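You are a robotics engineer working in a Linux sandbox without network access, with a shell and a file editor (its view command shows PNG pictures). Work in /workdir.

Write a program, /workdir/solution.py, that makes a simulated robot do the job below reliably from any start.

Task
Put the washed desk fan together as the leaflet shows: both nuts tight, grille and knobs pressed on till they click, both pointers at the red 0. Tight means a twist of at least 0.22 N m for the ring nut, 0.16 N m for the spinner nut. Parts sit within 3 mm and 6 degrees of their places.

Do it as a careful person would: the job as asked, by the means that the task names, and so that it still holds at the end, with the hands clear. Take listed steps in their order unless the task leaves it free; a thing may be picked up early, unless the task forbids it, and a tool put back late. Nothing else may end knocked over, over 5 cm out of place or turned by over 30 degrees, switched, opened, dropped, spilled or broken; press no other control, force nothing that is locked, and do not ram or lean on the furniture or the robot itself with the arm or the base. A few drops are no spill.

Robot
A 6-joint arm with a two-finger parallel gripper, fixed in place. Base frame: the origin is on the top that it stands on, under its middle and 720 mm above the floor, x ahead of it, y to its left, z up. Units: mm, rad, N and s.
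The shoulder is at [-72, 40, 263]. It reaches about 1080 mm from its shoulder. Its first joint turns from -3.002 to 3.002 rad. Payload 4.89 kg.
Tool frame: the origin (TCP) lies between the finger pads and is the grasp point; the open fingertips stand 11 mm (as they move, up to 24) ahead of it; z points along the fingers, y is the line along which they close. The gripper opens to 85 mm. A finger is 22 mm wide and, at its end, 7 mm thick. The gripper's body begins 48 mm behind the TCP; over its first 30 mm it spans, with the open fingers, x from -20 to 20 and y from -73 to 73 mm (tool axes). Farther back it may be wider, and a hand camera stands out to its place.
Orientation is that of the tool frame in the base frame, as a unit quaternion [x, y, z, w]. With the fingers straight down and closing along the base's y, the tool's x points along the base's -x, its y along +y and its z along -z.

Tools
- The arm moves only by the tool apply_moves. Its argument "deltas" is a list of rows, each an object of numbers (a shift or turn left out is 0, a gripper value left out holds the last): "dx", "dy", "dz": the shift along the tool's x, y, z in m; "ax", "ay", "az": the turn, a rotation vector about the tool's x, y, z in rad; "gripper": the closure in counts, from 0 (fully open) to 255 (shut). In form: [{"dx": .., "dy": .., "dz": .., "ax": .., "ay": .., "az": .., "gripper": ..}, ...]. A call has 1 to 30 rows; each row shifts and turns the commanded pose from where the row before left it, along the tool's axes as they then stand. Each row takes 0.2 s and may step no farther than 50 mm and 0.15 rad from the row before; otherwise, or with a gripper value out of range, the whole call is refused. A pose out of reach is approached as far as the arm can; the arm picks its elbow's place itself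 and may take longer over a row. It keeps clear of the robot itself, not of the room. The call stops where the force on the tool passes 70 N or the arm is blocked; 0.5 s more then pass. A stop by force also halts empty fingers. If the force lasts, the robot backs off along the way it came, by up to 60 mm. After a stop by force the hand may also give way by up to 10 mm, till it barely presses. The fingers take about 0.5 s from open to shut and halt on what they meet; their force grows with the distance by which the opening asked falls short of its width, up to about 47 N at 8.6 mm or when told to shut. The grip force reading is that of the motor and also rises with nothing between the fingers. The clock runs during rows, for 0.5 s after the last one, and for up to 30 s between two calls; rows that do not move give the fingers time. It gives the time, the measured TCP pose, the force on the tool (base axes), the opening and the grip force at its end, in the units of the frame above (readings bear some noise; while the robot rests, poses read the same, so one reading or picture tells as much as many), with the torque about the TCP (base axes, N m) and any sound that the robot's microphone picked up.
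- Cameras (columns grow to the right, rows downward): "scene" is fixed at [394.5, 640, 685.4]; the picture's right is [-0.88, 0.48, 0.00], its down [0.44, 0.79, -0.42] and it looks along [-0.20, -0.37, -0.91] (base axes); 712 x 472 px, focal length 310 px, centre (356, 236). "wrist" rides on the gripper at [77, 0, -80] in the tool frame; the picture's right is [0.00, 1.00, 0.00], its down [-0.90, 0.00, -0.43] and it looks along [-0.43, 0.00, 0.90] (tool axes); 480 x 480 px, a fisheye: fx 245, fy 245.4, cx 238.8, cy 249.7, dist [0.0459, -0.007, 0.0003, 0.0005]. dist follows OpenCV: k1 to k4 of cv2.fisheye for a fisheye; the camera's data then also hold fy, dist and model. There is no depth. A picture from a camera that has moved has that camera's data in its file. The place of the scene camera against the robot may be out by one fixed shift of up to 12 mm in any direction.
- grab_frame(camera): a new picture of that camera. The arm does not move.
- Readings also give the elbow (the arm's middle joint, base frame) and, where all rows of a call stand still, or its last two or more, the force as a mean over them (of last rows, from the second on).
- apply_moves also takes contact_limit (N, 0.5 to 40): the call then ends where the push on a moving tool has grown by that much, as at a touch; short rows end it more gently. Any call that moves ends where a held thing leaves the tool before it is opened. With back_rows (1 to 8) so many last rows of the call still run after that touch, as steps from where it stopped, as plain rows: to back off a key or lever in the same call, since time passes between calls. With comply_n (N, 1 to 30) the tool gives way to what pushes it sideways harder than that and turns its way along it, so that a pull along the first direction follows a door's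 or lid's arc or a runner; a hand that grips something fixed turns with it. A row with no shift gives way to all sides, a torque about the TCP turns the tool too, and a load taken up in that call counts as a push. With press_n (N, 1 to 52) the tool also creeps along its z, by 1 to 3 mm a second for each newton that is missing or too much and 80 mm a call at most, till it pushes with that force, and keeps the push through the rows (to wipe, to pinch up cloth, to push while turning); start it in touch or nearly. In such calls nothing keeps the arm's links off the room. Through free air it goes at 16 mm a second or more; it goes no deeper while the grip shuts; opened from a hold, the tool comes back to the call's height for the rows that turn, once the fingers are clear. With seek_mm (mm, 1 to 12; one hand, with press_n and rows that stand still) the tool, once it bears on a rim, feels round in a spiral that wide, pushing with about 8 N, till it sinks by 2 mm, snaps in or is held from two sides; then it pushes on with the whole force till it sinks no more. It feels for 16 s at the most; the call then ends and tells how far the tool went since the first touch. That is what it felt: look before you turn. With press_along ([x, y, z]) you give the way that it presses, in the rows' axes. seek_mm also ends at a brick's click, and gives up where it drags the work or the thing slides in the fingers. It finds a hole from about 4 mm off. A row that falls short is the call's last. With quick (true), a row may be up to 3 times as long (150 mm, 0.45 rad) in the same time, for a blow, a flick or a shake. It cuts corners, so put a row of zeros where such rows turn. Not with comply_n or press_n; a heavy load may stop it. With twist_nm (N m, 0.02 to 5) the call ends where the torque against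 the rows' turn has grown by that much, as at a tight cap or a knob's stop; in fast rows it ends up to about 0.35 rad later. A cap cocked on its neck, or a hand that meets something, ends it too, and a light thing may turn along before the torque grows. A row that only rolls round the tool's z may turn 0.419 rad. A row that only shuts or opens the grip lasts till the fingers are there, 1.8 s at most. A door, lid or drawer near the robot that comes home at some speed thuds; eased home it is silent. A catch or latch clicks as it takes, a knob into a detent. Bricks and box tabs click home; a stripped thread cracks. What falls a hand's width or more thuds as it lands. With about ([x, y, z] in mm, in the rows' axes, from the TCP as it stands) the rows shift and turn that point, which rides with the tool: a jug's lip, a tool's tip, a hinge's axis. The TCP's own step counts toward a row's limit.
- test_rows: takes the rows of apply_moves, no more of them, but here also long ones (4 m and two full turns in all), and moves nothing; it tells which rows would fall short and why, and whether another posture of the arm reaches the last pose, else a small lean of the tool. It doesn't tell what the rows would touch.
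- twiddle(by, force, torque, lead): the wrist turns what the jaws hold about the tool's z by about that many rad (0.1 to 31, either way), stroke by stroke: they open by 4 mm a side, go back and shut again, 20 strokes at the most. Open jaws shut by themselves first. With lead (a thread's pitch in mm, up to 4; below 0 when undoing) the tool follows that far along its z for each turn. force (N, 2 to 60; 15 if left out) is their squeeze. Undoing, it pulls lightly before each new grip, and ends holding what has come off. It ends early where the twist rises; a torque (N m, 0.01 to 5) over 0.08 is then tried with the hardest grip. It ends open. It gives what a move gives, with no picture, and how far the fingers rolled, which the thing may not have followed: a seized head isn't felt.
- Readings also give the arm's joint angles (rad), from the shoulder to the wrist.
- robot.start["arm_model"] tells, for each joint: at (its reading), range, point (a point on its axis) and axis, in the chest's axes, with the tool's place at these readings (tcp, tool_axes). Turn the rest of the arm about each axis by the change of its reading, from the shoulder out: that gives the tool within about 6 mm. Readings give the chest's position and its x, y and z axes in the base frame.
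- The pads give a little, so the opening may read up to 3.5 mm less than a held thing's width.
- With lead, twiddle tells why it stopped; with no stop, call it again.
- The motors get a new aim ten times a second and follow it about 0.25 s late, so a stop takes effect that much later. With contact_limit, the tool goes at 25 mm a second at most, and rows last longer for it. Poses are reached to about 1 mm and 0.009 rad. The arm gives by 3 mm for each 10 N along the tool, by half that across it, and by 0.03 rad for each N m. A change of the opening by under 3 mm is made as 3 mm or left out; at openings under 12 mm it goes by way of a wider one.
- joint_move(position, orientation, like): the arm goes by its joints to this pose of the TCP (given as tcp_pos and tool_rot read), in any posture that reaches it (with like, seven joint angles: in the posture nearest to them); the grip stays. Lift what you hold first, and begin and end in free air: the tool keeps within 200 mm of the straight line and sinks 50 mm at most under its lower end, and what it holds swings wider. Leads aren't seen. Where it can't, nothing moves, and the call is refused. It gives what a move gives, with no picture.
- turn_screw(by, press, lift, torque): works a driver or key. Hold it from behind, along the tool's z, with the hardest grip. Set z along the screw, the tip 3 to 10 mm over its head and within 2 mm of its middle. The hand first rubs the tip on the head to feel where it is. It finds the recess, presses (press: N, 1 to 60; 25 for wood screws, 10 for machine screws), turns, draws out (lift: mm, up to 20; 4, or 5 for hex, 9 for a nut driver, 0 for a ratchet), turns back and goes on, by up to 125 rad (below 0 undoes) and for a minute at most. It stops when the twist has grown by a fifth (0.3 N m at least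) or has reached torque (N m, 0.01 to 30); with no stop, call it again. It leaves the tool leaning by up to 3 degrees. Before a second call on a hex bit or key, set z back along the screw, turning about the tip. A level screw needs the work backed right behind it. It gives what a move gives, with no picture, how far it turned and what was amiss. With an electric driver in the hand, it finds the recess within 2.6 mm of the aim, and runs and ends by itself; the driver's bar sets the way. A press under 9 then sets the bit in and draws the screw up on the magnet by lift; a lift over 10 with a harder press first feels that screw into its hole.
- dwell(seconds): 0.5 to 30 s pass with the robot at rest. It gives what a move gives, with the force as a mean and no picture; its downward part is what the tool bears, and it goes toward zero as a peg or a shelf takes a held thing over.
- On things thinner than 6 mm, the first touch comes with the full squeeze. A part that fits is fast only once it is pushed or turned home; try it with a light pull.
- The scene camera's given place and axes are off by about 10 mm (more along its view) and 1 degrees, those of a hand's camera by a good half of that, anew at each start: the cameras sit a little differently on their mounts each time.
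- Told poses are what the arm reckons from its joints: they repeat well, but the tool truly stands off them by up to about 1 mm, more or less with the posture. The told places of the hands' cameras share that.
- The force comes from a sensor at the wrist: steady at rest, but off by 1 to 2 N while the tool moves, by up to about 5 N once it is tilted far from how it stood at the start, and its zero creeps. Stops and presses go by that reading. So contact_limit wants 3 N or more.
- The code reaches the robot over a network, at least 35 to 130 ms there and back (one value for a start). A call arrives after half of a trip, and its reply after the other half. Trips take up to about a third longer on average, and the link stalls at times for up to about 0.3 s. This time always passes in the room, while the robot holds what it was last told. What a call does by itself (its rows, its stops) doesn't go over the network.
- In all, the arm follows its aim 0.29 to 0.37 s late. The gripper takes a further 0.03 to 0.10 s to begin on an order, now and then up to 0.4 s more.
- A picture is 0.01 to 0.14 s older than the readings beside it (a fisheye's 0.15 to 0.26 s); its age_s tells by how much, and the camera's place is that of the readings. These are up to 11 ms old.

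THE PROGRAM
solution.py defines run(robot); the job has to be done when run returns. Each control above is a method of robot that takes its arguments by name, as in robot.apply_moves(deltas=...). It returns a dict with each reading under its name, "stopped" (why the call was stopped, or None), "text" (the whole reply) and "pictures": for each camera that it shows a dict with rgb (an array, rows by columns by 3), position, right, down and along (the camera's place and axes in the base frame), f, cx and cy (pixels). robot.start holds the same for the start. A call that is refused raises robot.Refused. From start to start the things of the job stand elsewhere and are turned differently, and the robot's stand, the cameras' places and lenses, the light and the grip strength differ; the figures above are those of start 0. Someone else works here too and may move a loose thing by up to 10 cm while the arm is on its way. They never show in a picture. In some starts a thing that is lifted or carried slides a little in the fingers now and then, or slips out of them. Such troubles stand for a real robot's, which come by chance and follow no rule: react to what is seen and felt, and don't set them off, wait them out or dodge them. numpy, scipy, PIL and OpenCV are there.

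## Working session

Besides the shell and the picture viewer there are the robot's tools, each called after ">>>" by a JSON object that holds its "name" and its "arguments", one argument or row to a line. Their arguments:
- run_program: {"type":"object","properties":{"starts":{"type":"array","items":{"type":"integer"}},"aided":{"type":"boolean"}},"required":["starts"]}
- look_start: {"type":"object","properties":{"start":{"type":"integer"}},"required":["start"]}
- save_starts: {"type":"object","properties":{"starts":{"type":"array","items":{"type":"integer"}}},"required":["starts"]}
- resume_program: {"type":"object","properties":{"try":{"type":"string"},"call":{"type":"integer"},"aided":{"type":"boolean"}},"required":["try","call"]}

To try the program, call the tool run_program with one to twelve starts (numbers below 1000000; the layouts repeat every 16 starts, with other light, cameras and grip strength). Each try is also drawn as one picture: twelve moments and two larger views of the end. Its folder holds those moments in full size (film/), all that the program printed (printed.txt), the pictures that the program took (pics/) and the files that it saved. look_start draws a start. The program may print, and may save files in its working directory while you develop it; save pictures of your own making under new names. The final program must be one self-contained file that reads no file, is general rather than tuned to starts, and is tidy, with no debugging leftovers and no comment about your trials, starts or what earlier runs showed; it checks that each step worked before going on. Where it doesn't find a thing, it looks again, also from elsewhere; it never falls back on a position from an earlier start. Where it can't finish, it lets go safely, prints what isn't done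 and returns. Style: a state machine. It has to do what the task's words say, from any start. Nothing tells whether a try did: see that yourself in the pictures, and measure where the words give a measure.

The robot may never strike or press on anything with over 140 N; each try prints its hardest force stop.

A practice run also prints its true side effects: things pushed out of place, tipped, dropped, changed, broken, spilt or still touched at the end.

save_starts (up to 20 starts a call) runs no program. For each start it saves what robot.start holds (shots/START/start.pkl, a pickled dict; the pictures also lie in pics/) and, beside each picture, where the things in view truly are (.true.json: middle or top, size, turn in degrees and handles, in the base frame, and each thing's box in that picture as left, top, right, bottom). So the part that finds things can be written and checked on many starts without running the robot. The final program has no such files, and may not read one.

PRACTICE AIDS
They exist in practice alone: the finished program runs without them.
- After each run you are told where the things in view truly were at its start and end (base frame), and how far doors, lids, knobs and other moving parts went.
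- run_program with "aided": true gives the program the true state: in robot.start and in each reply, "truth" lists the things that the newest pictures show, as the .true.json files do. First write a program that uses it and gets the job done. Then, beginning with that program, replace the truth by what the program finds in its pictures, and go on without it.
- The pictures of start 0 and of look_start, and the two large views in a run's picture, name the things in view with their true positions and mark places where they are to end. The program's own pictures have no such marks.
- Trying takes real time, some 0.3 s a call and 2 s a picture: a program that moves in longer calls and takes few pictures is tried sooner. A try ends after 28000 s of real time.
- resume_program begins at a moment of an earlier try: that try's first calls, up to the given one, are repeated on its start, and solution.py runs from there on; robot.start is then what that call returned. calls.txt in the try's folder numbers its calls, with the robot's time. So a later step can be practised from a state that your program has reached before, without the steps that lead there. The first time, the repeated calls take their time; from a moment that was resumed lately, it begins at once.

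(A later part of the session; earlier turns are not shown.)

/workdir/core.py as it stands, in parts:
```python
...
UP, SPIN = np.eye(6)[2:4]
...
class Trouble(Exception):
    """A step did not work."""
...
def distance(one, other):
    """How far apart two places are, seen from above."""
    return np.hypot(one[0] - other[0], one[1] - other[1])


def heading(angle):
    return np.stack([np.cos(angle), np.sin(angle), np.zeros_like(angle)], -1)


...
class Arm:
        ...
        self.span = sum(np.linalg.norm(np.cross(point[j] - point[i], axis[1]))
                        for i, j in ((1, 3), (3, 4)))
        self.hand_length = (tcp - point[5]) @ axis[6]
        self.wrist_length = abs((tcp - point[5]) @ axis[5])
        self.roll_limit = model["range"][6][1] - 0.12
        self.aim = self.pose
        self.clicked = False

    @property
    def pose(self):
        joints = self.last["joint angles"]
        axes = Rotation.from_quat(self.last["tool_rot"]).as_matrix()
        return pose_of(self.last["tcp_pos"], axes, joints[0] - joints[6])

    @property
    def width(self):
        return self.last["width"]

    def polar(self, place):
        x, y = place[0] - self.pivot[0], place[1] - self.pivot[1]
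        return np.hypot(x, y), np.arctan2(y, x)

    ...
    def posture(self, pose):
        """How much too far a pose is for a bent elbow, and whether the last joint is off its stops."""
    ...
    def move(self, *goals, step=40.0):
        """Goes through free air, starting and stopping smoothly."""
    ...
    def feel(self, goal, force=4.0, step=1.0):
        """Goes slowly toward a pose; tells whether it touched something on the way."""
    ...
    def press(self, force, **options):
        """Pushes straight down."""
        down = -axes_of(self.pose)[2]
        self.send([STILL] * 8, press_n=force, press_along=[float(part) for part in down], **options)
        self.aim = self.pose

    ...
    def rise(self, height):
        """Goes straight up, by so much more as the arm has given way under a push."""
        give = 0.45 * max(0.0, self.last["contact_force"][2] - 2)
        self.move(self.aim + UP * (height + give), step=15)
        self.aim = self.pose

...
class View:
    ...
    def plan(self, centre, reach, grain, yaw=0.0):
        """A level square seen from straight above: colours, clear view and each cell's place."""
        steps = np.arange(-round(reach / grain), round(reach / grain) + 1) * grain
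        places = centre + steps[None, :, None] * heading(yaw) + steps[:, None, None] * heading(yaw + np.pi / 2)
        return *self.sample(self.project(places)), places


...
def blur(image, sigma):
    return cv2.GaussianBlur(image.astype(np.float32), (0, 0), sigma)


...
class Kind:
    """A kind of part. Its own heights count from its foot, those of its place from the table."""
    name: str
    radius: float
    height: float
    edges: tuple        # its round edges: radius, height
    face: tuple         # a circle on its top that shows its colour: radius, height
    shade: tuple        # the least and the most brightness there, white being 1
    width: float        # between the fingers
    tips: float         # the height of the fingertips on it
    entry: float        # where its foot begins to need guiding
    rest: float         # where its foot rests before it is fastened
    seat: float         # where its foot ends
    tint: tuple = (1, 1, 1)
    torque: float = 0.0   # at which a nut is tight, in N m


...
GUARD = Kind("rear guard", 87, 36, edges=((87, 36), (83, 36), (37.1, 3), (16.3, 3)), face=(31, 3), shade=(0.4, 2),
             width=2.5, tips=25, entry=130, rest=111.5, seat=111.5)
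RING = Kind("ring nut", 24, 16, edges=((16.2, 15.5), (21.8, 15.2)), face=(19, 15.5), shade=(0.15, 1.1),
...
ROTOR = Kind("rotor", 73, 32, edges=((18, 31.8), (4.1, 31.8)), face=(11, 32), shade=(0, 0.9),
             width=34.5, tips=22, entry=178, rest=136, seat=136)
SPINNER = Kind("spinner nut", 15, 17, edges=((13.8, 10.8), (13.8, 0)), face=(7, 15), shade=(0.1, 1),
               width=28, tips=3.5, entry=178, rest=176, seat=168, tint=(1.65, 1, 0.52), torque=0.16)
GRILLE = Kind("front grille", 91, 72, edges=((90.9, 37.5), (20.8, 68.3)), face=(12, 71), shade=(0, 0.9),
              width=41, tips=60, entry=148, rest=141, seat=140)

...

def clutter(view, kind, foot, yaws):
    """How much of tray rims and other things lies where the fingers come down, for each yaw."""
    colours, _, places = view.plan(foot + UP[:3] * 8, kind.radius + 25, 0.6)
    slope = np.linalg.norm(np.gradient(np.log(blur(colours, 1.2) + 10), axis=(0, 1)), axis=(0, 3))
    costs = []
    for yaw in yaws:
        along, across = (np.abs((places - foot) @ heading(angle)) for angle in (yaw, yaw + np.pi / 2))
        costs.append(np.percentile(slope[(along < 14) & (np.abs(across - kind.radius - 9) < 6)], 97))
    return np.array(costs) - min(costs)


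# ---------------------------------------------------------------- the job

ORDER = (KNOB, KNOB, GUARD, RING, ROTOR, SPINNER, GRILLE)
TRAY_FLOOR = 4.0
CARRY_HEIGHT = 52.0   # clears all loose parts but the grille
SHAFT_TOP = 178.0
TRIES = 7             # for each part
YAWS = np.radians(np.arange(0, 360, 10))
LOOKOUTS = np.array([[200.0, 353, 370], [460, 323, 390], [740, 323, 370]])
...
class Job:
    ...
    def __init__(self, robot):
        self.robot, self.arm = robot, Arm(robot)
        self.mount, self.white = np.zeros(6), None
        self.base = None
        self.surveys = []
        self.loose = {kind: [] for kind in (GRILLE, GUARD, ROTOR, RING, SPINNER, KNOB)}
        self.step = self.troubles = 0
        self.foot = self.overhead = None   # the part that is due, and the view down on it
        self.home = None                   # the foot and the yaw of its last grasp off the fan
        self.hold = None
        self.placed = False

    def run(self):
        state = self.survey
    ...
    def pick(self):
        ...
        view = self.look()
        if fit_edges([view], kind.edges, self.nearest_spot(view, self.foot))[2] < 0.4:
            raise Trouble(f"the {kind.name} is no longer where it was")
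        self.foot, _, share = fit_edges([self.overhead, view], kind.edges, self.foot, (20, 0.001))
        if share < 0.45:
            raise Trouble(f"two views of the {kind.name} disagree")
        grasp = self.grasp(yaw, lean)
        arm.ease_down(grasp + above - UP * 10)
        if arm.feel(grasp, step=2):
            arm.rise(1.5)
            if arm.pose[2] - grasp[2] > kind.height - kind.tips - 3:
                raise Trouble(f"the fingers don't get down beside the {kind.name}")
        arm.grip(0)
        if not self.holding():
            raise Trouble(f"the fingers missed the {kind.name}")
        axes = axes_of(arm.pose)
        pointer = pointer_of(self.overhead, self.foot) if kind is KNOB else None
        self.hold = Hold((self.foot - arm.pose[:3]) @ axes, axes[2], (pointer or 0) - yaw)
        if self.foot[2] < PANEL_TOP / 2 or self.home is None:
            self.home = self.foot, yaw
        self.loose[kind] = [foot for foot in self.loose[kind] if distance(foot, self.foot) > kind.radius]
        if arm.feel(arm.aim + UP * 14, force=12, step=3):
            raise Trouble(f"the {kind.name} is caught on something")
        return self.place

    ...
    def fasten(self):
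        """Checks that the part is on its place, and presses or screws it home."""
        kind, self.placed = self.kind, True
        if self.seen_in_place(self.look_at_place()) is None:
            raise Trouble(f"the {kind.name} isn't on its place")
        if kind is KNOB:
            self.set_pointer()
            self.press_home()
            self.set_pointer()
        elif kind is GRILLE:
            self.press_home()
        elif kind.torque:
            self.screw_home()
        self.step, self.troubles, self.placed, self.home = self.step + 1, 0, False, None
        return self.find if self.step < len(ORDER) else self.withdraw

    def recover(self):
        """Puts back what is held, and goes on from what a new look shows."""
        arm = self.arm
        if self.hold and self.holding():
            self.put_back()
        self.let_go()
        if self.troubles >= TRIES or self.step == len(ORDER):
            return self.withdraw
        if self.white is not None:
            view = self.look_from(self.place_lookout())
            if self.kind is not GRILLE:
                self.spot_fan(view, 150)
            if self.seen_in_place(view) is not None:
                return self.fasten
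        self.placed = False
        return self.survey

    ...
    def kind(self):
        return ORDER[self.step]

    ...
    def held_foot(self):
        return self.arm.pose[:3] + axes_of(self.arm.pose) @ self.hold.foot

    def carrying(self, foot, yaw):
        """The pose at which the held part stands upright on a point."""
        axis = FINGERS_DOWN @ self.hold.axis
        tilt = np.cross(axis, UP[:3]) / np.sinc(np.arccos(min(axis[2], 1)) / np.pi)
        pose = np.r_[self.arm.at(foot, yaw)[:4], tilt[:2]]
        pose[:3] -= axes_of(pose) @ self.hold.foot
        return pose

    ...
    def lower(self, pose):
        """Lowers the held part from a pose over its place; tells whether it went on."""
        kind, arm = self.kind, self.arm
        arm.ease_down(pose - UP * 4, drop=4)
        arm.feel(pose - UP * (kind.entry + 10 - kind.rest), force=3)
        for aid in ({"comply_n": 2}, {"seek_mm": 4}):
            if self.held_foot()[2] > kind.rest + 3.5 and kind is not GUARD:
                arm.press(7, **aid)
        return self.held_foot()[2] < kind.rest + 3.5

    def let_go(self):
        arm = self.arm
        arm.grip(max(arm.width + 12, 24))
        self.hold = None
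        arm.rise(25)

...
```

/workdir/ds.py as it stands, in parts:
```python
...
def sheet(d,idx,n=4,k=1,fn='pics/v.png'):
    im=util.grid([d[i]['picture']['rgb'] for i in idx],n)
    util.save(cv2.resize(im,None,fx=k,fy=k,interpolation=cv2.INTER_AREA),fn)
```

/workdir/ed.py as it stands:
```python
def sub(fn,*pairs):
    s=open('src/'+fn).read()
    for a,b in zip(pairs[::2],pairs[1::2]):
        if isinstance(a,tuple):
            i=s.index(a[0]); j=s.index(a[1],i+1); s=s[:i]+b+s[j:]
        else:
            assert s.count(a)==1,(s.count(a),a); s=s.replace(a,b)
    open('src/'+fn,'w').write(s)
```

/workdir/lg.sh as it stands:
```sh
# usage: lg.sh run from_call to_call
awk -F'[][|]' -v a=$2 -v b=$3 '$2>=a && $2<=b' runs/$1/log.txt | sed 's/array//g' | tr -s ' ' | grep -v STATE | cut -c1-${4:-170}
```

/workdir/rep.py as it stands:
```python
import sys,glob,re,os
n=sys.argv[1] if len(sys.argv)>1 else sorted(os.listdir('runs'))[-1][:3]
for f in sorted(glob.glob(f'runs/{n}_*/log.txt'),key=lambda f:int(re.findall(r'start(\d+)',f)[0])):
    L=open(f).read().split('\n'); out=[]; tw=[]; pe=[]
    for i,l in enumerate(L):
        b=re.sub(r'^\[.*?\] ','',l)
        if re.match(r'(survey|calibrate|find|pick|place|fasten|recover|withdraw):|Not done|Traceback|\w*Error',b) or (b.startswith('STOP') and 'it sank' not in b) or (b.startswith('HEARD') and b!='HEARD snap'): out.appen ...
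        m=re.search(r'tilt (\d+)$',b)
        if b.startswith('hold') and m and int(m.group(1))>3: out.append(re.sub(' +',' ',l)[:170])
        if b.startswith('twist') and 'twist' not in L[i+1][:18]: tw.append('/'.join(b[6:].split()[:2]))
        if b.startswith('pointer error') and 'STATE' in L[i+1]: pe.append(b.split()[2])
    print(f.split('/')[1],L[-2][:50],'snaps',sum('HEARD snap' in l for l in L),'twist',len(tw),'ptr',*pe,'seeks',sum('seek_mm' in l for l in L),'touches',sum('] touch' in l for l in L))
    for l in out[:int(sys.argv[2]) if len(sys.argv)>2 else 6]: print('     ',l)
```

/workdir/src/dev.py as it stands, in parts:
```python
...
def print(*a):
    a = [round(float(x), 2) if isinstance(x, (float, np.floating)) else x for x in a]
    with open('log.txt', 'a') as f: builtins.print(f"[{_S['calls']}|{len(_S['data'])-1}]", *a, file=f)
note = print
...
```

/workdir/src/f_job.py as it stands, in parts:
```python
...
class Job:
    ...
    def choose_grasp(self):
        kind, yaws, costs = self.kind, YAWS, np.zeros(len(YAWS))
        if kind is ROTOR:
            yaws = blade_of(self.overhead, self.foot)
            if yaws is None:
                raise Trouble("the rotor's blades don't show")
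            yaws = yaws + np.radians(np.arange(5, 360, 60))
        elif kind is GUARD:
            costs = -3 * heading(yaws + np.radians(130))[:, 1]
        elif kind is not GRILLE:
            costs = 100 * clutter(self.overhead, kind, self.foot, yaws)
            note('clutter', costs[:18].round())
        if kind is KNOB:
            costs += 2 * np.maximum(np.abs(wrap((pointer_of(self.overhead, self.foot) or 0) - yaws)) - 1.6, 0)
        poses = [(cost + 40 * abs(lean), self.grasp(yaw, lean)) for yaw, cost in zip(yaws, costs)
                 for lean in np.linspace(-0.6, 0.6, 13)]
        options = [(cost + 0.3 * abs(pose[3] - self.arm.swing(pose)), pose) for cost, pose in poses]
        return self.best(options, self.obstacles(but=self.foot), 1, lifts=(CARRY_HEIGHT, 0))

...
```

```bash
cd /workdir && python - <<'E'
from ed import sub
s=open('src/e_parts.py').read()
s=s[:s.index('def clutter(')]+'''def clutter(view, kind, foot, yaws):
    """For each yaw, how much lies where the fingers come down and close.

    Fingers that come down on unlike colours have a tray's rim between them.
    """
    colours, _, places = view.plan(foot + UP[:3] * 8, kind.radius + 25, 0.6)
    shades = np.log(blur(colours, 1.2) + 10)
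    slope = np.linalg.norm(np.gradient(shades, axis=(0, 1)), axis=(0, 3))
    costs = []
    for yaw in yaws:
        along, across = ((places - foot) @ heading(angle) for angle in (yaw, yaw + np.pi / 2))
        landing = (np.abs(along) < 14) & (np.abs(np.abs(across) - kind.radius - 9) < 6)
        closing = (np.abs(along) < 11) & (np.abs(across) < kind.radius + 9) & (np.hypot(along, across) > kind.radius + 3)
        unlike = np.ptp(shades[landing & (across > 0)].mean(0) - shades[landing & (across < 0)].mean(0))
        costs.append(np.percentile(slope[landing | closing], 97) + max(unlike - 0.1, 0))
    return np.array(costs) - min(costs)


'''
open('src/e_parts.py','w').write(s)
sub('e_parts.py','''    tint: tuple = (1, 1, 1)
''','''    tint: tuple = (1, 1, 1)
    weight: float = 0.1   # in N
''','rest=111.5, seat=111.5)','rest=111.5, seat=111.5, weight=1.0)','rest=136, seat=136)','rest=136, seat=136, weight=0.7)','rest=141, seat=140)','rest=141, seat=140, weight=1.5)')
sub('b_arm.py','''        give = 0.45 * max(0.0, self.last["contact_force"][2] - 2)
        self.move(self.aim + UP * (height + give), step=15)
''','''        goal = self.aim + UP * (height + 0.45 * max(0.0, self.push - 2))
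        if self.posture(goal)[0] < 0:
            self.move(goal, step=15)
''','''    def polar(self''','''    @property
    def push(self):
        """The upward force on the tool."""
        return self.last["contact_force"][2]

    def polar(self''')
sub('f_job.py','''        if arm.feel(grasp, step=2):
            arm.rise(1.5)''','''        self.tried.append(yaw)
        unladen = arm.push
        if arm.feel(grasp, step=2):
            arm.rise(1.5)''',
'''        if arm.feel(arm.aim + UP * 14, force=12, step=3):
            raise Trouble(f"the {kind.name} is caught on something")
''','''        arm.move(arm.aim + UP * 10, step=3)
        note('weight', unladen - arm.push)
        if unladen - arm.push > kind.weight + 1.4:
            raise Trouble(f"something else comes up with the {kind.name}")
''',
'''        self.hold = None
        self.placed = False

    def run''','''        self.tried = []                    # the yaws of its grasps so far
        self.hold = None
        self.placed = False

    def run''',
'''        self.step, self.troubles, self.placed, self.home = self.step + 1, 0, False, None
''','''        self.step += 1
        self.troubles, self.placed, self.home, self.tried = 0, False, None, []
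''',
'''            note('clutter', costs[:18].round())
''','''            note('clutter', costs[:18].round())
            costs += sum(8 * np.cos(yaws - yaw) ** 8 for yaw in self.tried)
''',
('        for aid in ({"comply_n": 2}','    def let_go'),'''        if kind is SPINNER:
            return self.start_thread()
        for aid in ({"comply_n": 2}, {"seek_mm": 4}):
            if self.held_foot()[2] > kind.rest + 3.5 and kind is not GUARD:
                arm.press(7, **aid)
                note(aid, self.held_foot(), arm.last['contact_force'])
        return self.held_foot()[2] < kind.rest + 3.5

    def start_thread(self):
        """Turns the held nut onto its thread; tells whether it then stays on under a light pull."""
        arm = self.arm
        arm.press(6, comply_n=2)
        foot, yaw = self.held_foot(), arm.pose[3]
        path = np.array([self.carrying(foot, yaw - angle) for angle in np.linspace(0, 2.2, 12)])
        path[:, 3] = np.unwrap(path[:, 3])
        arm.move(*(path - path[0] + arm.aim))
        arm.aim, height = arm.pose, arm.pose[2]
        note('turned', self.held_foot(), arm.last['contact_force'])
        arm.rise(5)
        note('pulled', arm.pose[2] - height, arm.last['contact_force'])
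        return arm.pose[2] - height < 2.5

''',
'''        if self.troubles >= TRIES or self.step == len(ORDER):
            return self.withdraw
''','''        if self.troubles >= TRIES or self.step == len(ORDER):
            return None
''')
E
sh mk.sh; python - <<'E'
import ds,core,numpy as np,glob
from core import *
import re
for r in sorted(glob.glob('runs/02[34]_*')):
    d=ds.run(r[5:])
    for l in open(r+'/log.txt'):
        m=re.match(r'\[\d+\|(\d+)\] clutter \[(.*)\]',l)
        if m:
            x=d[int(m.group(1))]; k=ORDER[x['step']]
            t=min([t for t in x['truth'] if k.name in t['name']],key=lambda t:distance(t['centre'],x['view'].eye))
            c=100*clutter(x['view'],k,np.r_[t['centre'][:2],4],YAWS)[:18]
            old=np.array(m.group(2).split(),float)
            if c.max()>12: print(r[9:],k.name[:4],old.argmin(),c.argmin(),' '.join(str(int(v)) for v in c))
E
```

```text
start0 ring 9 10 32 31 29 22 17 9 2 1 0 0 0 0 1 9 17 21 29 30
start3 knob 11 12 12 11 11 10 7 5 3 3 3 3 1 0 0 0 2 6 10 10
start3 spin 0 0 0 3 7 7 7 16 26 34 42 48 45 36 23 11 4 4 5 2
start4 knob 0 0 0 7 15 15 23 32 43 51 57 60 57 51 44 34 27 20 14 2
start4 knob 0 0 0 4 8 17 24 33 41 47 50 52 55 48 38 27 19 10 5 2
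start4 spin 0 17 0 0 0 2 6 9 12 13 14 16 15 14 13 9 6 3 1 0
start6 knob 9 10 39 39 35 30 25 24 17 11 5 0 0 3 9 15 20 23 28 35
start9 knob 0 0 0 4 12 24 34 44 56 65 71 72 68 60 47 34 24 15 5 0
start10 knob 0 17 0 0 0 0 3 7 11 11 13 16 16 12 10 7 6 4 0 0
start10 knob 10 11 18 18 12 11 10 9 4 2 2 1 0 0 0 1 6 9 9 11
start10 ring 16 16 1 1 1 0 1 2 8 17 20 22 23 23 21 14 5 1 0 1
start12 knob 8 11 11 10 10 5 2 1 0 0 0 0 0 0 0 9 10 11 12 12
start12 spin 0 3 0 0 0 0 1 3 5 11 13 15 16 14 11 6 3 2 1 1
start13 ring 0 16 0 0 0 2 8 18 23 30 37 37 32 26 19 9 3 0 0 0
start20 knob 0 0 0 13 19 19 26 35 46 56 58 57 54 49 41 31 24 17 10 2
start20 spin 0 2 0 0 0 2 5 7 9 11 16 18 17 13 12 9 5 2 0 0
start24 ring 9 10 71 63 51 39 28 19 10 1 1 0 0 8 16 21 31 45 59 67
start24 spin 0 16 0 0 1 4 8 10 12 12 16 15 12 12 10 9 4 2 0 0
start27 knob 8 3 13 5 0 0 8 19 31 32 35 33 33 34 33 31 28 24 20 15
start27 ring 0 0 0 0 0 0 1 6 7 10 15 13 13 10 9 7 0 0 0 0
start7 knob 0 10 65 64 60 53 44 36 27 15 8 0 0 10 17 26 35 46 54 62
```

>>> {"name": "run_program", "arguments": {
  "starts": [7,12,16,17,18,19,21,22,23,25],
  "aided": true
}}

```text
start 7: the program ran to its end; ended at 901 s after 377 calls; force stops 0; side effects: none; picture: runs/027_start7/film.png
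truly, at the start (base frame, mm): desk fan base middle [470.0, 345.0, 89.0], turned 174.0 degrees; rear guard middle [824.0, 283.0, 22.0], turned 126.0 degrees; three-winged rotor middle [263.0, 441.0, 20.0], turned -159.0 degrees; pointer knob middle [818.0, 449.0, 14.0], turned -176.0 degrees; pointer knob middle [767.0, 506.0, 14.0], turned 146.0 degrees; ring nut middle [683.0, 488.0, 12.0], turned -162.0 degrees; spinner nut middle [109.0, 481.0, 13.0], turned -14.0 degrees; front grille middle [149.0, 286.0, 40.0], turned -179.0 degrees; teal parts tray middle [197.0, 352.0, 7.0], turned -179.0 degrees
truly, at the end (base frame, mm): desk fan base middle [466.0, 341.0, 89.0], turned 170.0 degrees; rear guard middle [460.0, 308.0, 130.0], turned 124.0 degrees; three-winged rotor middle [458.0, 313.0, 152.0], turned -180.0 degrees; pointer knob middle [523.0, 419.0, 38.0], turned 168.0 degrees; pointer knob middle [440.0, 434.0, 38.0], turned 168.0 degrees; ring nut middle [460.0, 308.0, 123.0], turned 102.0 degrees; front grille middle [460.0, 308.0, 176.0], turned 154.0 degrees; desk fan leaflet middle [451.0, 2.0, 133.0], turned -175.0 degrees; teal parts tray middle [197.0, 352.0, 7.0], turned -179.0 degrees; blue parts tray middle [767.0, 357.0, 7.0], turned -176.0 degrees

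start 12: the program ran to its end; ended at 927 s after 467 calls; force stops 0; side effects: none; picture: runs/027_start12/film.png
truly, at the start (base frame, mm): desk fan base middle [425.0, 356.0, 89.0], turned -170.0 degrees; rear guard middle [756.0, 258.0, 22.0], turned 174.0 degrees; three-winged rotor middle [207.0, 431.0, 20.0], turned -160.0 degrees; pointer knob middle [841.0, 521.0, 10.0], turned -133.0 degrees; pointer knob middle [767.0, 402.0, 14.0], turned 170.0 degrees; ring nut middle [608.0, 391.0, 12.0], turned 40.0 degrees; spinner nut middle [15.0, 469.0, 13.0], turned -103.0 degrees; front grille middle [90.0, 277.0, 40.0], turned -180.0 degrees; blue parts tray middle [704.0, 340.0, 7.0], turned 165.0 degrees; desk fan leaflet middle [472.0, -31.0, 133.0], turned -176.0 degrees
truly, at the end (base frame, mm): desk fan base middle [422.0, 353.0, 89.0], turned -175.0 degrees; rear guard middle [426.0, 319.0, 130.0], turned -169.0 degrees; three-winged rotor middle [385.0, 382.0, 165.0], turned 163.0 degrees; pointer knob middle [457.0, 443.0, 38.0], turned -177.0 degrees; pointer knob middle [373.0, 436.0, 38.0], turned -178.0 degrees; ring nut middle [425.0, 320.0, 123.0], turned 106.0 degrees; spinner nut middle [15.0, 469.0, 13.0], turned -103.0 degrees; front grille middle [90.0, 277.0, 40.0], turned -180.0 degrees; blue parts tray middle [704.0, 340.0, 7.0], turned 165.0 degrees; blue t-shirt middle [1013.0, 161.0, 32.0], its own corners (two of the hem, then the upper outer ends) [[934.0, 157.0, 1.0], [1006.0, 165.0, 1.0], [1062.0, 63.0, 1.0], [958.0, 238.0, 1.0]], the middle of its top edge [1097.0, 139.0, 5.0], 20% lying open
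truly, parts that move: pedal bin lid turns from 0 (shut) to 94 (open) degrees: -0 at the start, -0 to -0 on the way, -0 at the end

start 16: the program ran to its end; ended at 996 s after 436 calls; force stops 0; side effects: none; picture: runs/027_start16/film.png
truly, at the start (base frame, mm): desk fan base middle [475.0, 361.0, 89.0], turned -180.0 degrees; rear guard middle [809.0, 251.0, 22.0], turned 22.0 degrees; three-winged rotor middle [266.0, 403.0, 20.0], turned -166.0 degrees; pointer knob middle [794.0, 396.0, 14.0], turned -177.0 degrees; pointer knob middle [728.0, 437.0, 14.0], turned 117.0 degrees; ring nut middle [657.0, 468.0, 12.0], turned -160.0 degrees; spinner nut middle [118.0, 391.0, 13.0], turned -171.0 degrees; front grille middle [133.0, 263.0, 40.0], turned 174.0 degrees; desk fan leaflet middle [519.0, -51.0, 133.0], turned -167.0 degrees
truly, at the end (base frame, mm): desk fan base middle [473.0, 358.0, 89.0], turned 175.0 degrees; rear guard middle [469.0, 324.0, 130.0], turned 32.0 degrees; three-winged rotor middle [469.0, 329.0, 152.0], turned 179.0 degrees; pointer knob middle [438.0, 447.0, 38.0], turned 174.0 degrees; pointer knob middle [521.0, 440.0, 38.0], turned 175.0 degrees; ring nut middle [470.0, 324.0, 123.0], turned 92.0 degrees; front grille middle [469.0, 324.0, 176.0], turned 157.0 degrees; blue parts tray middle [733.0, 337.0, 7.0], turned 180.0 degrees; teal parts tray middle [190.0, 322.0, 7.0], turned 174.0 degrees; desk fan leaflet middle [519.0, -51.0, 133.0], turned -167.0 degrees

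start 17: the program ran to its end; ended at 1225 s after 510 calls; force stops 0; side effects: none; picture: runs/027_start17/film.png
truly, at the start (base frame, mm): desk fan base middle [479.0, 369.0, 89.0], turned -175.0 degrees; rear guard middle [697.0, 303.0, 22.0], turned -178.0 degrees; three-winged rotor middle [248.0, 423.0, 20.0], turned -164.0 degrees; pointer knob middle [834.0, 376.0, 14.0], turned 107.0 degrees; pointer knob middle [732.0, 464.0, 14.0], turned -144.0 degrees; ring nut middle [662.0, 469.0, 12.0], turned 5.0 degrees; spinner nut middle [110.0, 428.0, 13.0], turned -52.0 degrees; front grille middle [121.0, 277.0, 40.0], turned 176.0 degrees; desk fan leaflet middle [538.0, -30.0, 133.0], turned 166.0 degrees
truly, at the end (base frame, mm): desk fan base middle [477.0, 365.0, 89.0], turned 178.0 degrees; rear guard middle [475.0, 330.0, 130.0], turned -169.0 degrees; three-winged rotor middle [474.0, 336.0, 152.0], turned -180.0 degrees; pointer knob middle [521.0, 450.0, 38.0], turned 178.0 degrees; pointer knob middle [437.0, 452.0, 38.0], turned 178.0 degrees; ring nut middle [476.0, 331.0, 123.0], turned 51.0 degrees; front grille middle [475.0, 330.0, 176.0], turned 151.0 degrees; blue parts tray middle [756.0, 351.0, 7.0], turned -178.0 degrees; desk fan leaflet middle [538.0, -30.0, 133.0], turned 166.0 degrees; teal parts tray middle [175.0, 339.0, 7.0], turned 176.0 degrees

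start 18: the program ran to its end; ended at 1016 s after 432 calls; force stops 0; side effects: none; picture: runs/027_start18/film.png
truly, at the start (base frame, mm): desk fan base middle [466.0, 325.0, 89.0], turned 177.0 degrees; rear guard middle [766.0, 272.0, 22.0], turned -146.0 degrees; three-winged rotor middle [255.0, 432.0, 20.0], turned -160.0 degrees; pointer knob middle [906.0, 425.0, 14.0], turned -69.0 degrees; pointer knob middle [765.0, 441.0, 14.0], turned -51.0 degrees; ring nut middle [708.0, 491.0, 12.0], turned 89.0 degrees; spinner nut middle [117.0, 461.0, 13.0], turned 109.0 degrees; front grille middle [137.0, 279.0, 40.0], turned 180.0 degrees; teal parts tray middle [188.0, 344.0, 7.0], turned 180.0 degrees
truly, at the end (base frame, mm): desk fan base middle [462.0, 321.0, 89.0], turned 172.0 degrees; rear guard middle [457.0, 288.0, 130.0], turned -146.0 degrees; three-winged rotor middle [456.0, 293.0, 152.0], turned 178.0 degrees; pointer knob middle [516.0, 401.0, 38.0], turned 173.0 degrees; pointer knob middle [433.0, 413.0, 38.0], turned 170.0 degrees; ring nut middle [457.0, 288.0, 123.0], turned -7.0 degrees; spinner nut middle [457.0, 288.0, 177.0], turned 14.0 degrees; front grille middle [457.0, 288.0, 176.0], turned 150.0 degrees; teal parts tray middle [188.0, 344.0, 7.0], turned 180.0 degrees; desk fan leaflet middle [455.0, -81.0, 133.0], turned 166.0 degrees; blue parts tray middle [769.0, 348.0, 7.0], turned 176.0 degrees

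start 19: the program ran to its end; ended at 979 s after 442 calls; force stops 0; side effects: none; picture: runs/027_start19/film.png
truly, at the start (base frame, mm): desk fan base middle [477.0, 268.0, 89.0], turned 176.0 degrees; rear guard middle [813.0, 180.0, 23.0], turned -164.0 degrees; three-winged rotor middle [258.0, 400.0, 20.0], turned -158.0 degrees; pointer knob middle [859.0, 408.0, 14.0], turned 177.0 degrees; pointer knob middle [667.0, 402.0, 14.0], turned 145.0 degrees; ring nut middle [647.0, 284.0, 12.0], turned 108.0 degrees; spinner nut middle [57.0, 434.0, 13.0], turned 158.0 degrees; front grille middle [147.0, 242.0, 40.0], turned -178.0 degrees; teal parts tray middle [194.0, 309.0, 7.0], turned -178.0 degrees; blue parts tray middle [751.0, 273.0, 7.0], turned -177.0 degrees; desk fan leaflet middle [424.0, -51.0, 133.0], turned 176.0 degrees
truly, at the end (base frame, mm): desk fan base middle [472.0, 266.0, 89.0], turned 169.0 degrees; rear guard middle [466.0, 234.0, 130.0], turned -164.0 degrees; three-winged rotor middle [465.0, 239.0, 152.0], turned 171.0 degrees; pointer knob middle [530.0, 344.0, 38.0], turned 168.0 degrees; pointer knob middle [447.0, 359.0, 38.0], turned 167.0 degrees; ring nut middle [466.0, 233.0, 123.0], turned 157.0 degrees; front grille middle [466.0, 234.0, 176.0], turned 155.0 degrees; desk fan leaflet middle [424.0, -51.0, 133.0], turned 176.0 degrees; teal parts tray middle [194.0, 309.0, 7.0], turned -178.0 degrees; blue parts tray middle [751.0, 273.0, 7.0], turned -177.0 degrees

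start 21: the program ran to its end; ended at 998 s after 410 calls; force stops 0; side effects: none; picture: runs/027_start21/film.png
truly, at the start (base frame, mm): desk fan base middle [464.0, 330.0, 89.0], turned 179.0 degrees; rear guard middle [830.0, 264.0, 22.0], turned -90.0 degrees; three-winged rotor middle [267.0, 439.0, 20.0], turned -164.0 degrees; pointer knob middle [878.0, 491.0, 14.0], turned -48.0 degrees; pointer knob middle [782.0, 482.0, 14.0], turned -116.0 degrees; ring nut middle [656.0, 382.0, 12.0], turned 7.0 degrees; spinner nut middle [115.0, 434.0, 13.0], turned -23.0 degrees; front grille middle [140.0, 294.0, 40.0], turned 176.0 degrees; desk fan leaflet middle [442.0, -15.0, 133.0], turned 172.0 degrees
truly, at the end (base frame, mm): desk fan base middle [461.0, 325.0, 89.0], turned 175.0 degrees; rear guard middle [459.0, 292.0, 130.0], turned -82.0 degrees; three-winged rotor middle [456.0, 297.0, 152.0], turned 179.0 degrees; pointer knob middle [511.0, 408.0, 38.0], turned 174.0 degrees; pointer knob middle [427.0, 415.0, 38.0], turned 175.0 degrees; ring nut middle [458.0, 292.0, 123.0], turned 40.0 degrees; spinner nut middle [458.0, 292.0, 177.0], turned -123.0 degrees; front grille middle [459.0, 292.0, 176.0], turned 146.0 degrees; desk fan leaflet middle [442.0, -15.0, 133.0], turned 172.0 degrees; teal parts tray middle [194.0, 355.0, 7.0], turned 176.0 degrees; blue parts tray middle [772.0, 339.0, 7.0], turned -176.0 degrees

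start 22: the program ran to its end; ended at 1009 s after 394 calls; force stops 0; side effects: none; picture: runs/027_start22/film.png
truly, at the start (base frame, mm): desk fan base middle [470.0, 338.0, 89.0], turned -172.0 degrees; rear guard middle [810.0, 272.0, 22.0], turned -175.0 degrees; three-winged rotor middle [247.0, 437.0, 20.0], turned -158.0 degrees; pointer knob middle [834.0, 472.0, 14.0], turned 86.0 degrees; pointer knob middle [781.0, 437.0, 14.0], turned 25.0 degrees; ring nut middle [692.0, 396.0, 12.0], turned -83.0 degrees; spinner nut middle [74.0, 434.0, 13.0], turned -151.0 degrees; front grille middle [136.0, 280.0, 40.0], turned -178.0 degrees; desk fan leaflet middle [462.0, -10.0, 133.0], turned -176.0 degrees; blue parts tray middle [765.0, 323.0, 7.0], turned -175.0 degrees; teal parts tray middle [184.0, 347.0, 7.0], turned -178.0 degrees
truly, at the end (base frame, mm): desk fan base middle [467.0, 335.0, 89.0], turned -176.0 degrees; rear guard middle [468.0, 301.0, 130.0], turned -159.0 degrees; three-winged rotor middle [467.0, 306.0, 152.0], turned 180.0 degrees; pointer knob middle [419.0, 418.0, 38.0], turned -177.0 degrees; pointer knob middle [503.0, 424.0, 38.0], turned -176.0 degrees; ring nut middle [469.0, 301.0, 123.0], turned -16.0 degrees; front grille middle [468.0, 301.0, 176.0], turned 153.0 degrees; desk fan leaflet middle [462.0, -10.0, 133.0], turned -176.0 degrees; teal parts tray middle [184.0, 347.0, 7.0], turned -178.0 degrees; blue parts tray middle [765.0, 323.0, 7.0], turned -175.0 degrees

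start 23: the program ran to its end; ended at 969 s after 383 calls; force stops 0; side effects: none; picture: runs/027_start23/film.png
truly, at the start (base frame, mm): desk fan base middle [470.0, 345.0, 89.0], turned 174.0 degrees; rear guard middle [824.0, 283.0, 22.0], turned 126.0 degrees; three-winged rotor middle [263.0, 441.0, 20.0], turned -159.0 degrees; pointer knob middle [818.0, 449.0, 14.0], turned -176.0 degrees; pointer knob middle [767.0, 506.0, 14.0], turned 146.0 degrees; ring nut middle [683.0, 488.0, 12.0], turned -162.0 degrees; spinner nut middle [109.0, 481.0, 13.0], turned -14.0 degrees; front grille middle [149.0, 286.0, 40.0], turned -179.0 degrees; teal parts tray middle [197.0, 352.0, 7.0], turned -179.0 degrees
truly, at the end (base frame, mm): desk fan base middle [466.0, 341.0, 89.0], turned 170.0 degrees; rear guard middle [460.0, 307.0, 130.0], turned 126.0 degrees; three-winged rotor middle [458.0, 312.0, 152.0], turned -180.0 degrees; pointer knob middle [523.0, 418.0, 38.0], turned 168.0 degrees; pointer knob middle [440.0, 433.0, 38.0], turned 169.0 degrees; ring nut middle [460.0, 308.0, 123.0], turned 101.0 degrees; spinner nut middle [460.0, 308.0, 177.0], turned -81.0 degrees; front grille middle [460.0, 307.0, 176.0], turned 153.0 degrees; desk fan leaflet middle [451.0, 2.0, 133.0], turned -175.0 degrees; teal parts tray middle [197.0, 352.0, 7.0], turned -179.0 degrees; blue parts tray middle [767.0, 357.0, 7.0], turned -176.0 degrees

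start 25: the program ran to its end; ended at 1008 s after 392 calls; force stops 0; side effects: none; picture: runs/027_start25/film.png
truly, at the start (base frame, mm): desk fan base middle [466.0, 286.0, 89.0], turned 6.0 degrees; rear guard middle [760.0, 236.0, 22.0], turned -2.0 degrees; three-winged rotor middle [249.0, 427.0, 20.0], turned -158.0 degrees; pointer knob middle [919.0, 396.0, 10.0], turned -144.0 degrees; pointer knob middle [767.0, 454.0, 14.0], turned -177.0 degrees; ring nut middle [643.0, 438.0, 12.0], turned -140.0 degrees; spinner nut middle [71.0, 456.0, 13.0], turned -11.0 degrees; front grille middle [138.0, 270.0, 40.0], turned -178.0 degrees; teal parts tray middle [186.0, 336.0, 7.0], turned -178.0 degrees
truly, at the end (base frame, mm): desk fan base middle [461.0, 292.0, 89.0], turned 5.0 degrees; rear guard middle [459.0, 325.0, 130.0], turned -163.0 degrees; three-winged rotor middle [457.0, 330.0, 152.0], turned -179.0 degrees; pointer knob middle [426.0, 202.0, 38.0], turned 4.0 degrees; ring nut middle [458.0, 325.0, 123.0], turned -162.0 degrees; front grille middle [459.0, 325.0, 176.0], turned 158.0 degrees; teal parts tray middle [186.0, 336.0, 7.0], turned -178.0 degrees; blue parts tray middle [744.0, 320.0, 7.0], turned 179.0 degrees; desk fan leaflet middle [530.0, -50.0, 133.0], turned -169.0 degrees
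```

```bash
cd /workdir; python rep.py 027 8; python - <<'E'
import glob,re,collections
W=collections.defaultdict(list)
for f in glob.glob('runs/027_*/log.txt'):
    for l in open(f):
        m=re.search(r'STATE \w+ (\d)',l)
        if m: s=max(int(m.group(1)),1)
        m=re.search(r'weight ([-\d.]+)',l)
        if m: W[s].append(float(m.group(1)))
        m=re.search(r'pulled ([-\d.]+)',l)
        if m: W['pull'].append(float(m.group(1)))
for s in W: print(s,sorted(W[s]))
E
```

```text
027_start7 [377|70] The fan is put together. snaps 3 twist 11 ptr 1.39 0.96 seeks 1 touches 7
027_start12 [467|141] Not done: rotor, spinner nut, front gril snaps 2 twist 6 ptr 1.73 2.26 seeks 1 touches 5
      [249|51] STOP stopped in row 1: the held thing left the tool; the commanded pose is now the measured one [430.6, 322.5, 237.0]
      [249|51] place: stopped in row 1: the held thing left the tool; the commanded pose is now the measured one
      [285|66] find: the rotor is nowhere to be seen
      [321|81] find: the rotor is nowhere to be seen
      [357|96] find: the rotor is nowhere to be seen
      [393|111] find: the rotor is nowhere to be seen
      [429|126] find: the rotor is nowhere to be seen
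      [465|141] find: the rotor is nowhere to be seen
027_start16 [436|85] The fan is put together. snaps 3 twist 13 ptr 0.95 1.07 seeks 1 touches 7
      [27|11] pick: the knob is no longer where it was
      [388|76] pick: the front grille is no longer where it was
027_start17 [510|102] The fan is put together. snaps 3 twist 6 ptr -0.4 -0.23 seeks 10 touches 16
      [79|20] pick: the knob is no longer where it was
      [331|70] place: the rotor doesn't go on
027_start18 [432|78] The fan is put together. snaps 3 twist 17 ptr -0.88 2.15 seeks 0 touches 7
027_start19 [442|81] The fan is put together. snaps 3 twist 9 ptr 1.0 1.77 seeks 1 touches 7
      [241|49] pick: something else comes up with the rotor
      [264|55] STOP stopped in row 7: the held thing left the tool; the commanded pose is now the measured one [325.1, 364.9, 183.5]
      [264|55] place: stopped in row 7: the held thing left the tool; the commanded pose is now the measured one
027_start21 [410|78] The fan is put together. snaps 3 twist 11 ptr 1.06 -0.14 seeks 2 touches 7
      [121|28] pick: the rear guard is no longer where it was
027_start22 [394|78] The fan is put together. snaps 3 twist 6 ptr -0.43 0.79 seeks 1 touches 7
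      [125|28] STOP stopped in row 5: the held thing left the tool; the commanded pose is now the measured one [796.1, 363.7, 102.2]
      [125|28] place: stopped in row 5: the held thing left the tool; the commanded pose is now the measured one
      [147|34] STOP stopped in row 5: the held thing left the tool; the commanded pose is now the measured one [785.3, 370.5, 101.7]
      [147|34] place: stopped in row 5: the held thing left the tool; the commanded pose is now the measured one
027_start23 [383|82] The fan is put together. snaps 3 twist 6 ptr 2.01 0.93 seeks 2 touches 8
      [329|69] pick: the front grille is no longer where it was
027_start25 [392|76] The fan is put together. snaps 3 twist 8 ptr 1.53 2.11 seeks 2 touches 8
      [237|49] STOP stopped in row 5: the held thing left the tool; the commanded pose is now the measured one [277.9, 416.4, 159.6]
      [237|49] place: stopped in row 5: the held thing left the tool; the commanded pose is now the measured one
1 [0.0, 0.0, 0.1, 0.2, 0.3, 0.3, 0.4, 0.5, 0.7, 0.7, 0.8, 0.8, 0.9, 0.9, 0.9, 1.0, 1.0, 1.1, 1.1, 1.3]
2 [0.3, 0.5, 0.8, 0.8, 1.0, 1.0, 1.2, 1.3, 1.3, 1.5, 1.8, 2.0]
3 [-0.3, 0.3, 0.4, 0.5, 0.7, 0.7, 0.9, 1.2, 1.3, 1.4]
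4 [0.6, 0.7, 0.9, 1.0, 1.0, 1.1, 1.3, 1.4, 1.4, 1.5, 1.5, 1.6, 2.0, 2.1]
5 [0.1, 0.5, 0.6, 0.7, 0.7, 0.7, 0.9, 1.1, 1.4]
pull [-0.3, 0.0, 0.1, 0.1, 0.2, 0.3, 0.3, 0.3, 1.3]
6 [0.8, 0.9, 1.2, 1.3, 1.3, 1.6, 1.7, 2.1, 2.2]
```

```bash
cd /workdir && sh lg.sh 027_start12 236 254 170; echo; sh lg.sh 027_start25 226 241 150; echo;  sh lg.sh 027_start22 117 129 150; sh lg.sh 027_start22 139 151 150;sh lg.sh 027_start22 162 174 150; echo; sh lg.sh 027_start19 255 268 150; python - <<'E'
import ds,core,numpy as np,time
from core import *
d=ds.run('027_start12'); ds.sheet(d,[50,51,52],3,1)
for i in range(50,53): print(i,d[i]['pose'],d[i]['opening'],[(t['centre'],t['yaw'],t['tilt']) for t in d[i]['truth'] if 'rotor' in t['name']])
E
sed -n 242,250p runs/027_start12/calls.txt | tr '\n' ';'
```

```text
[237|49] rim [-0.14 -0.03 -0.02] 0.7
[237|49] hold [423.18 318.61 191.61] [1.95 0.16 0.4 ] [-0. 0.] 0.88 target [425.4 319.54] T[425.3 319.6 189. ] yaw -177.0 tilt 0
[239|50] hold [425.56 320.05 184.68] [-0.86 -0.25 0.43] [-0. 0.] 0.96 target [425.4 319.54] T[426.3 320.6 182. ] yaw -177.0 tilt 0
[243|50] touch [424.65 319.76 169.38] [1.1, 0.3, 1.1]
[244|50] {'comply_n': 2} [424.65 319.76 169.38] [-0.4, -0.8, 8.3]
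[245|50] STOP stopped in row 8: it sank and bears again, or is held from two sides; the commanded pose is now the measured o [425.2, 319.8, 188.8]
[245|50] {'seek_mm': 4} [425.13 319.97 143.14] [1.1, -0.4, 0.9]
[248|51] rim [ 0.06 0.01 -0.23] 0.71
[248|51] hold [421.71 317.79 192.12] [4.28 0.21 0.16] [-0. 0.] 0.37 target [425.46 319.55] T[426.3 319.6 181. ] yaw -178.0 tilt 2
[249|51] STOP stopped in row 1: the held thing left the tool; the commanded pose is now the measured one [430.6, 322.5, 237.0]
[249|51] place: stopped in row 1: the held thing left the tool; the commanded pose is now the measured one
[253|52] rim [ 0.21 0.09 -0.14] 0.86
[253|52] in place [] [425.67 319.64 136. ] T[385.7 377.1 124. ] yaw 163.0 tilt 15

[230|49] foot [253.03 423.76 3.36] 0.81 0.75 0.0 T[252.6 423.6 4. ] yaw -158.0 tilt 0
[235|49] gripped [-0.33 0.14 0.16 -0. 0.01 0. ] 33.3 [-0.22 -0.65 45.03]
[236|49] weight 1.5
[237|49] STOP stopped in row 5: the held thing left the tool; the commanded pose is now the measured one [277.9, 416.4, 159.6]
[237|49] place: stopped in row 5: the held thing left the tool; the commanded pose is now the measured one
[241|50] rim [ 0.07 0.18 -0.07] 0.97
[241|50] in place [] [459.12 321.4 136. ] T[254.4 406.4 4. ] yaw -162.0 tilt 0

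[118|28] foot [810.36 271.49 3.28] 0.91 -0.52 0.0 T[810. 272. 4.] yaw -175.0 tilt 0
[123|28] gripped [ 0.14 0.1 0.52 0. -0. -0. ] 2.3 [ 0.45 -85.01 49.56]
[124|28] weight 1.3
[125|28] STOP stopped in row 5: the held thing left the tool; the commanded pose is now the measured one [796.1, 363.7, 102.2]
[125|28] place: stopped in row 5: the held thing left the tool; the commanded pose is now the measured one
[129|29] in place [] [475.08 305.15 111.5 ] T[810. 277. 4.] yaw -176.0 tilt 0
[140|34] foot [810.55 276.14 3.32] 0.92 -0.52 0.0 T[810. 277. 4.] yaw -176.0 tilt 0
[145|34] gripped [-0.35 0.25 -0.22 -0. -0. -0.01] 2.3 [ -0.15 -85.02 48.62]
[146|34] weight 0.3
[147|34] STOP stopped in row 5: the held thing left the tool; the commanded pose is now the measured one [785.3, 370.5, 101.7]
[147|34] place: stopped in row 5: the held thing left the tool; the commanded pose is now the measured one
[151|35] in place [] [474.99 305.12 111.5 ] T[799. 268. 4.] yaw -175.0 tilt 0
[162|40] foot [799.07 268.11 3.27] 0.92 -0.52 0.0 T[799. 268. 4.] yaw -175.0 tilt 0
[167|40] gripped [-0.07 0.28 -0.48 0. -0. -0.01] 2.3 [ 0.24 -85.18 48.36]
[168|40] weight 0.8
[170|41] hold [475.58 307.34 190.6 ] [0.8 1.13 1.44] [ 0.01 -0.01] 0.91 target [475.19 305.01] T[475. 307. 190.] yaw -158.0 tilt 1
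[172|42] hold [474.79 305.29 137.22] [ 0.08 0.3 -0.32] [-0. -0.] 0.83 target [475.19 305.01] T[474. 306. 137.] yaw -158.0 tilt 0

[257|55] foot [260.39 396.4 3.96] 0.74 0.76 0.0 T[260.6 396.6 4. ] yaw -158.0 tilt 0
[262|55] gripped [-0.49 0.1 0.26 0. 0. 0. ] 33.1 [-0.3 -0.61 45.14]
[263|55] weight 1.0
[264|55] STOP stopped in row 7: the held thing left the tool; the commanded pose is now the measured one [325.1, 364.9, 183.5]
[264|55] place: stopped in row 7: the held thing left the tool; the commanded pose is now the measured one
[268|56] rim [0.14 0.14 0.07] 0.98
[268|56] in place [] [466.43 234.9 136. ] T[275.3 371.6 4. ] yaw -177.0 tilt 0
50 [427.2  320.8  230.3    0.44   0.     0.  ] 33.1 [([424.0, 325.0, 199.0], -177.0, 0)]
51 [427.2  320.3  237.9    0.44  -0.     0.  ] 33.1 [([424.0, 324.0, 201.0], -178.0, 2)]
52 [491.9  358.   270.6    0.52   0.     0.  ] 24.0 [([385.0, 382.0, 165.0], 163.0, 15)]
242 558.6 s apply_moves;243 562.0 s apply_moves;244 564.4 s apply_moves;245 571.5 s apply_moves;246 573.6 s apply_moves;247 575.0 s apply_moves;248 575.1 s grab_frame;249 575.9 s apply_moves;250 577.5 s apply_moves;
```

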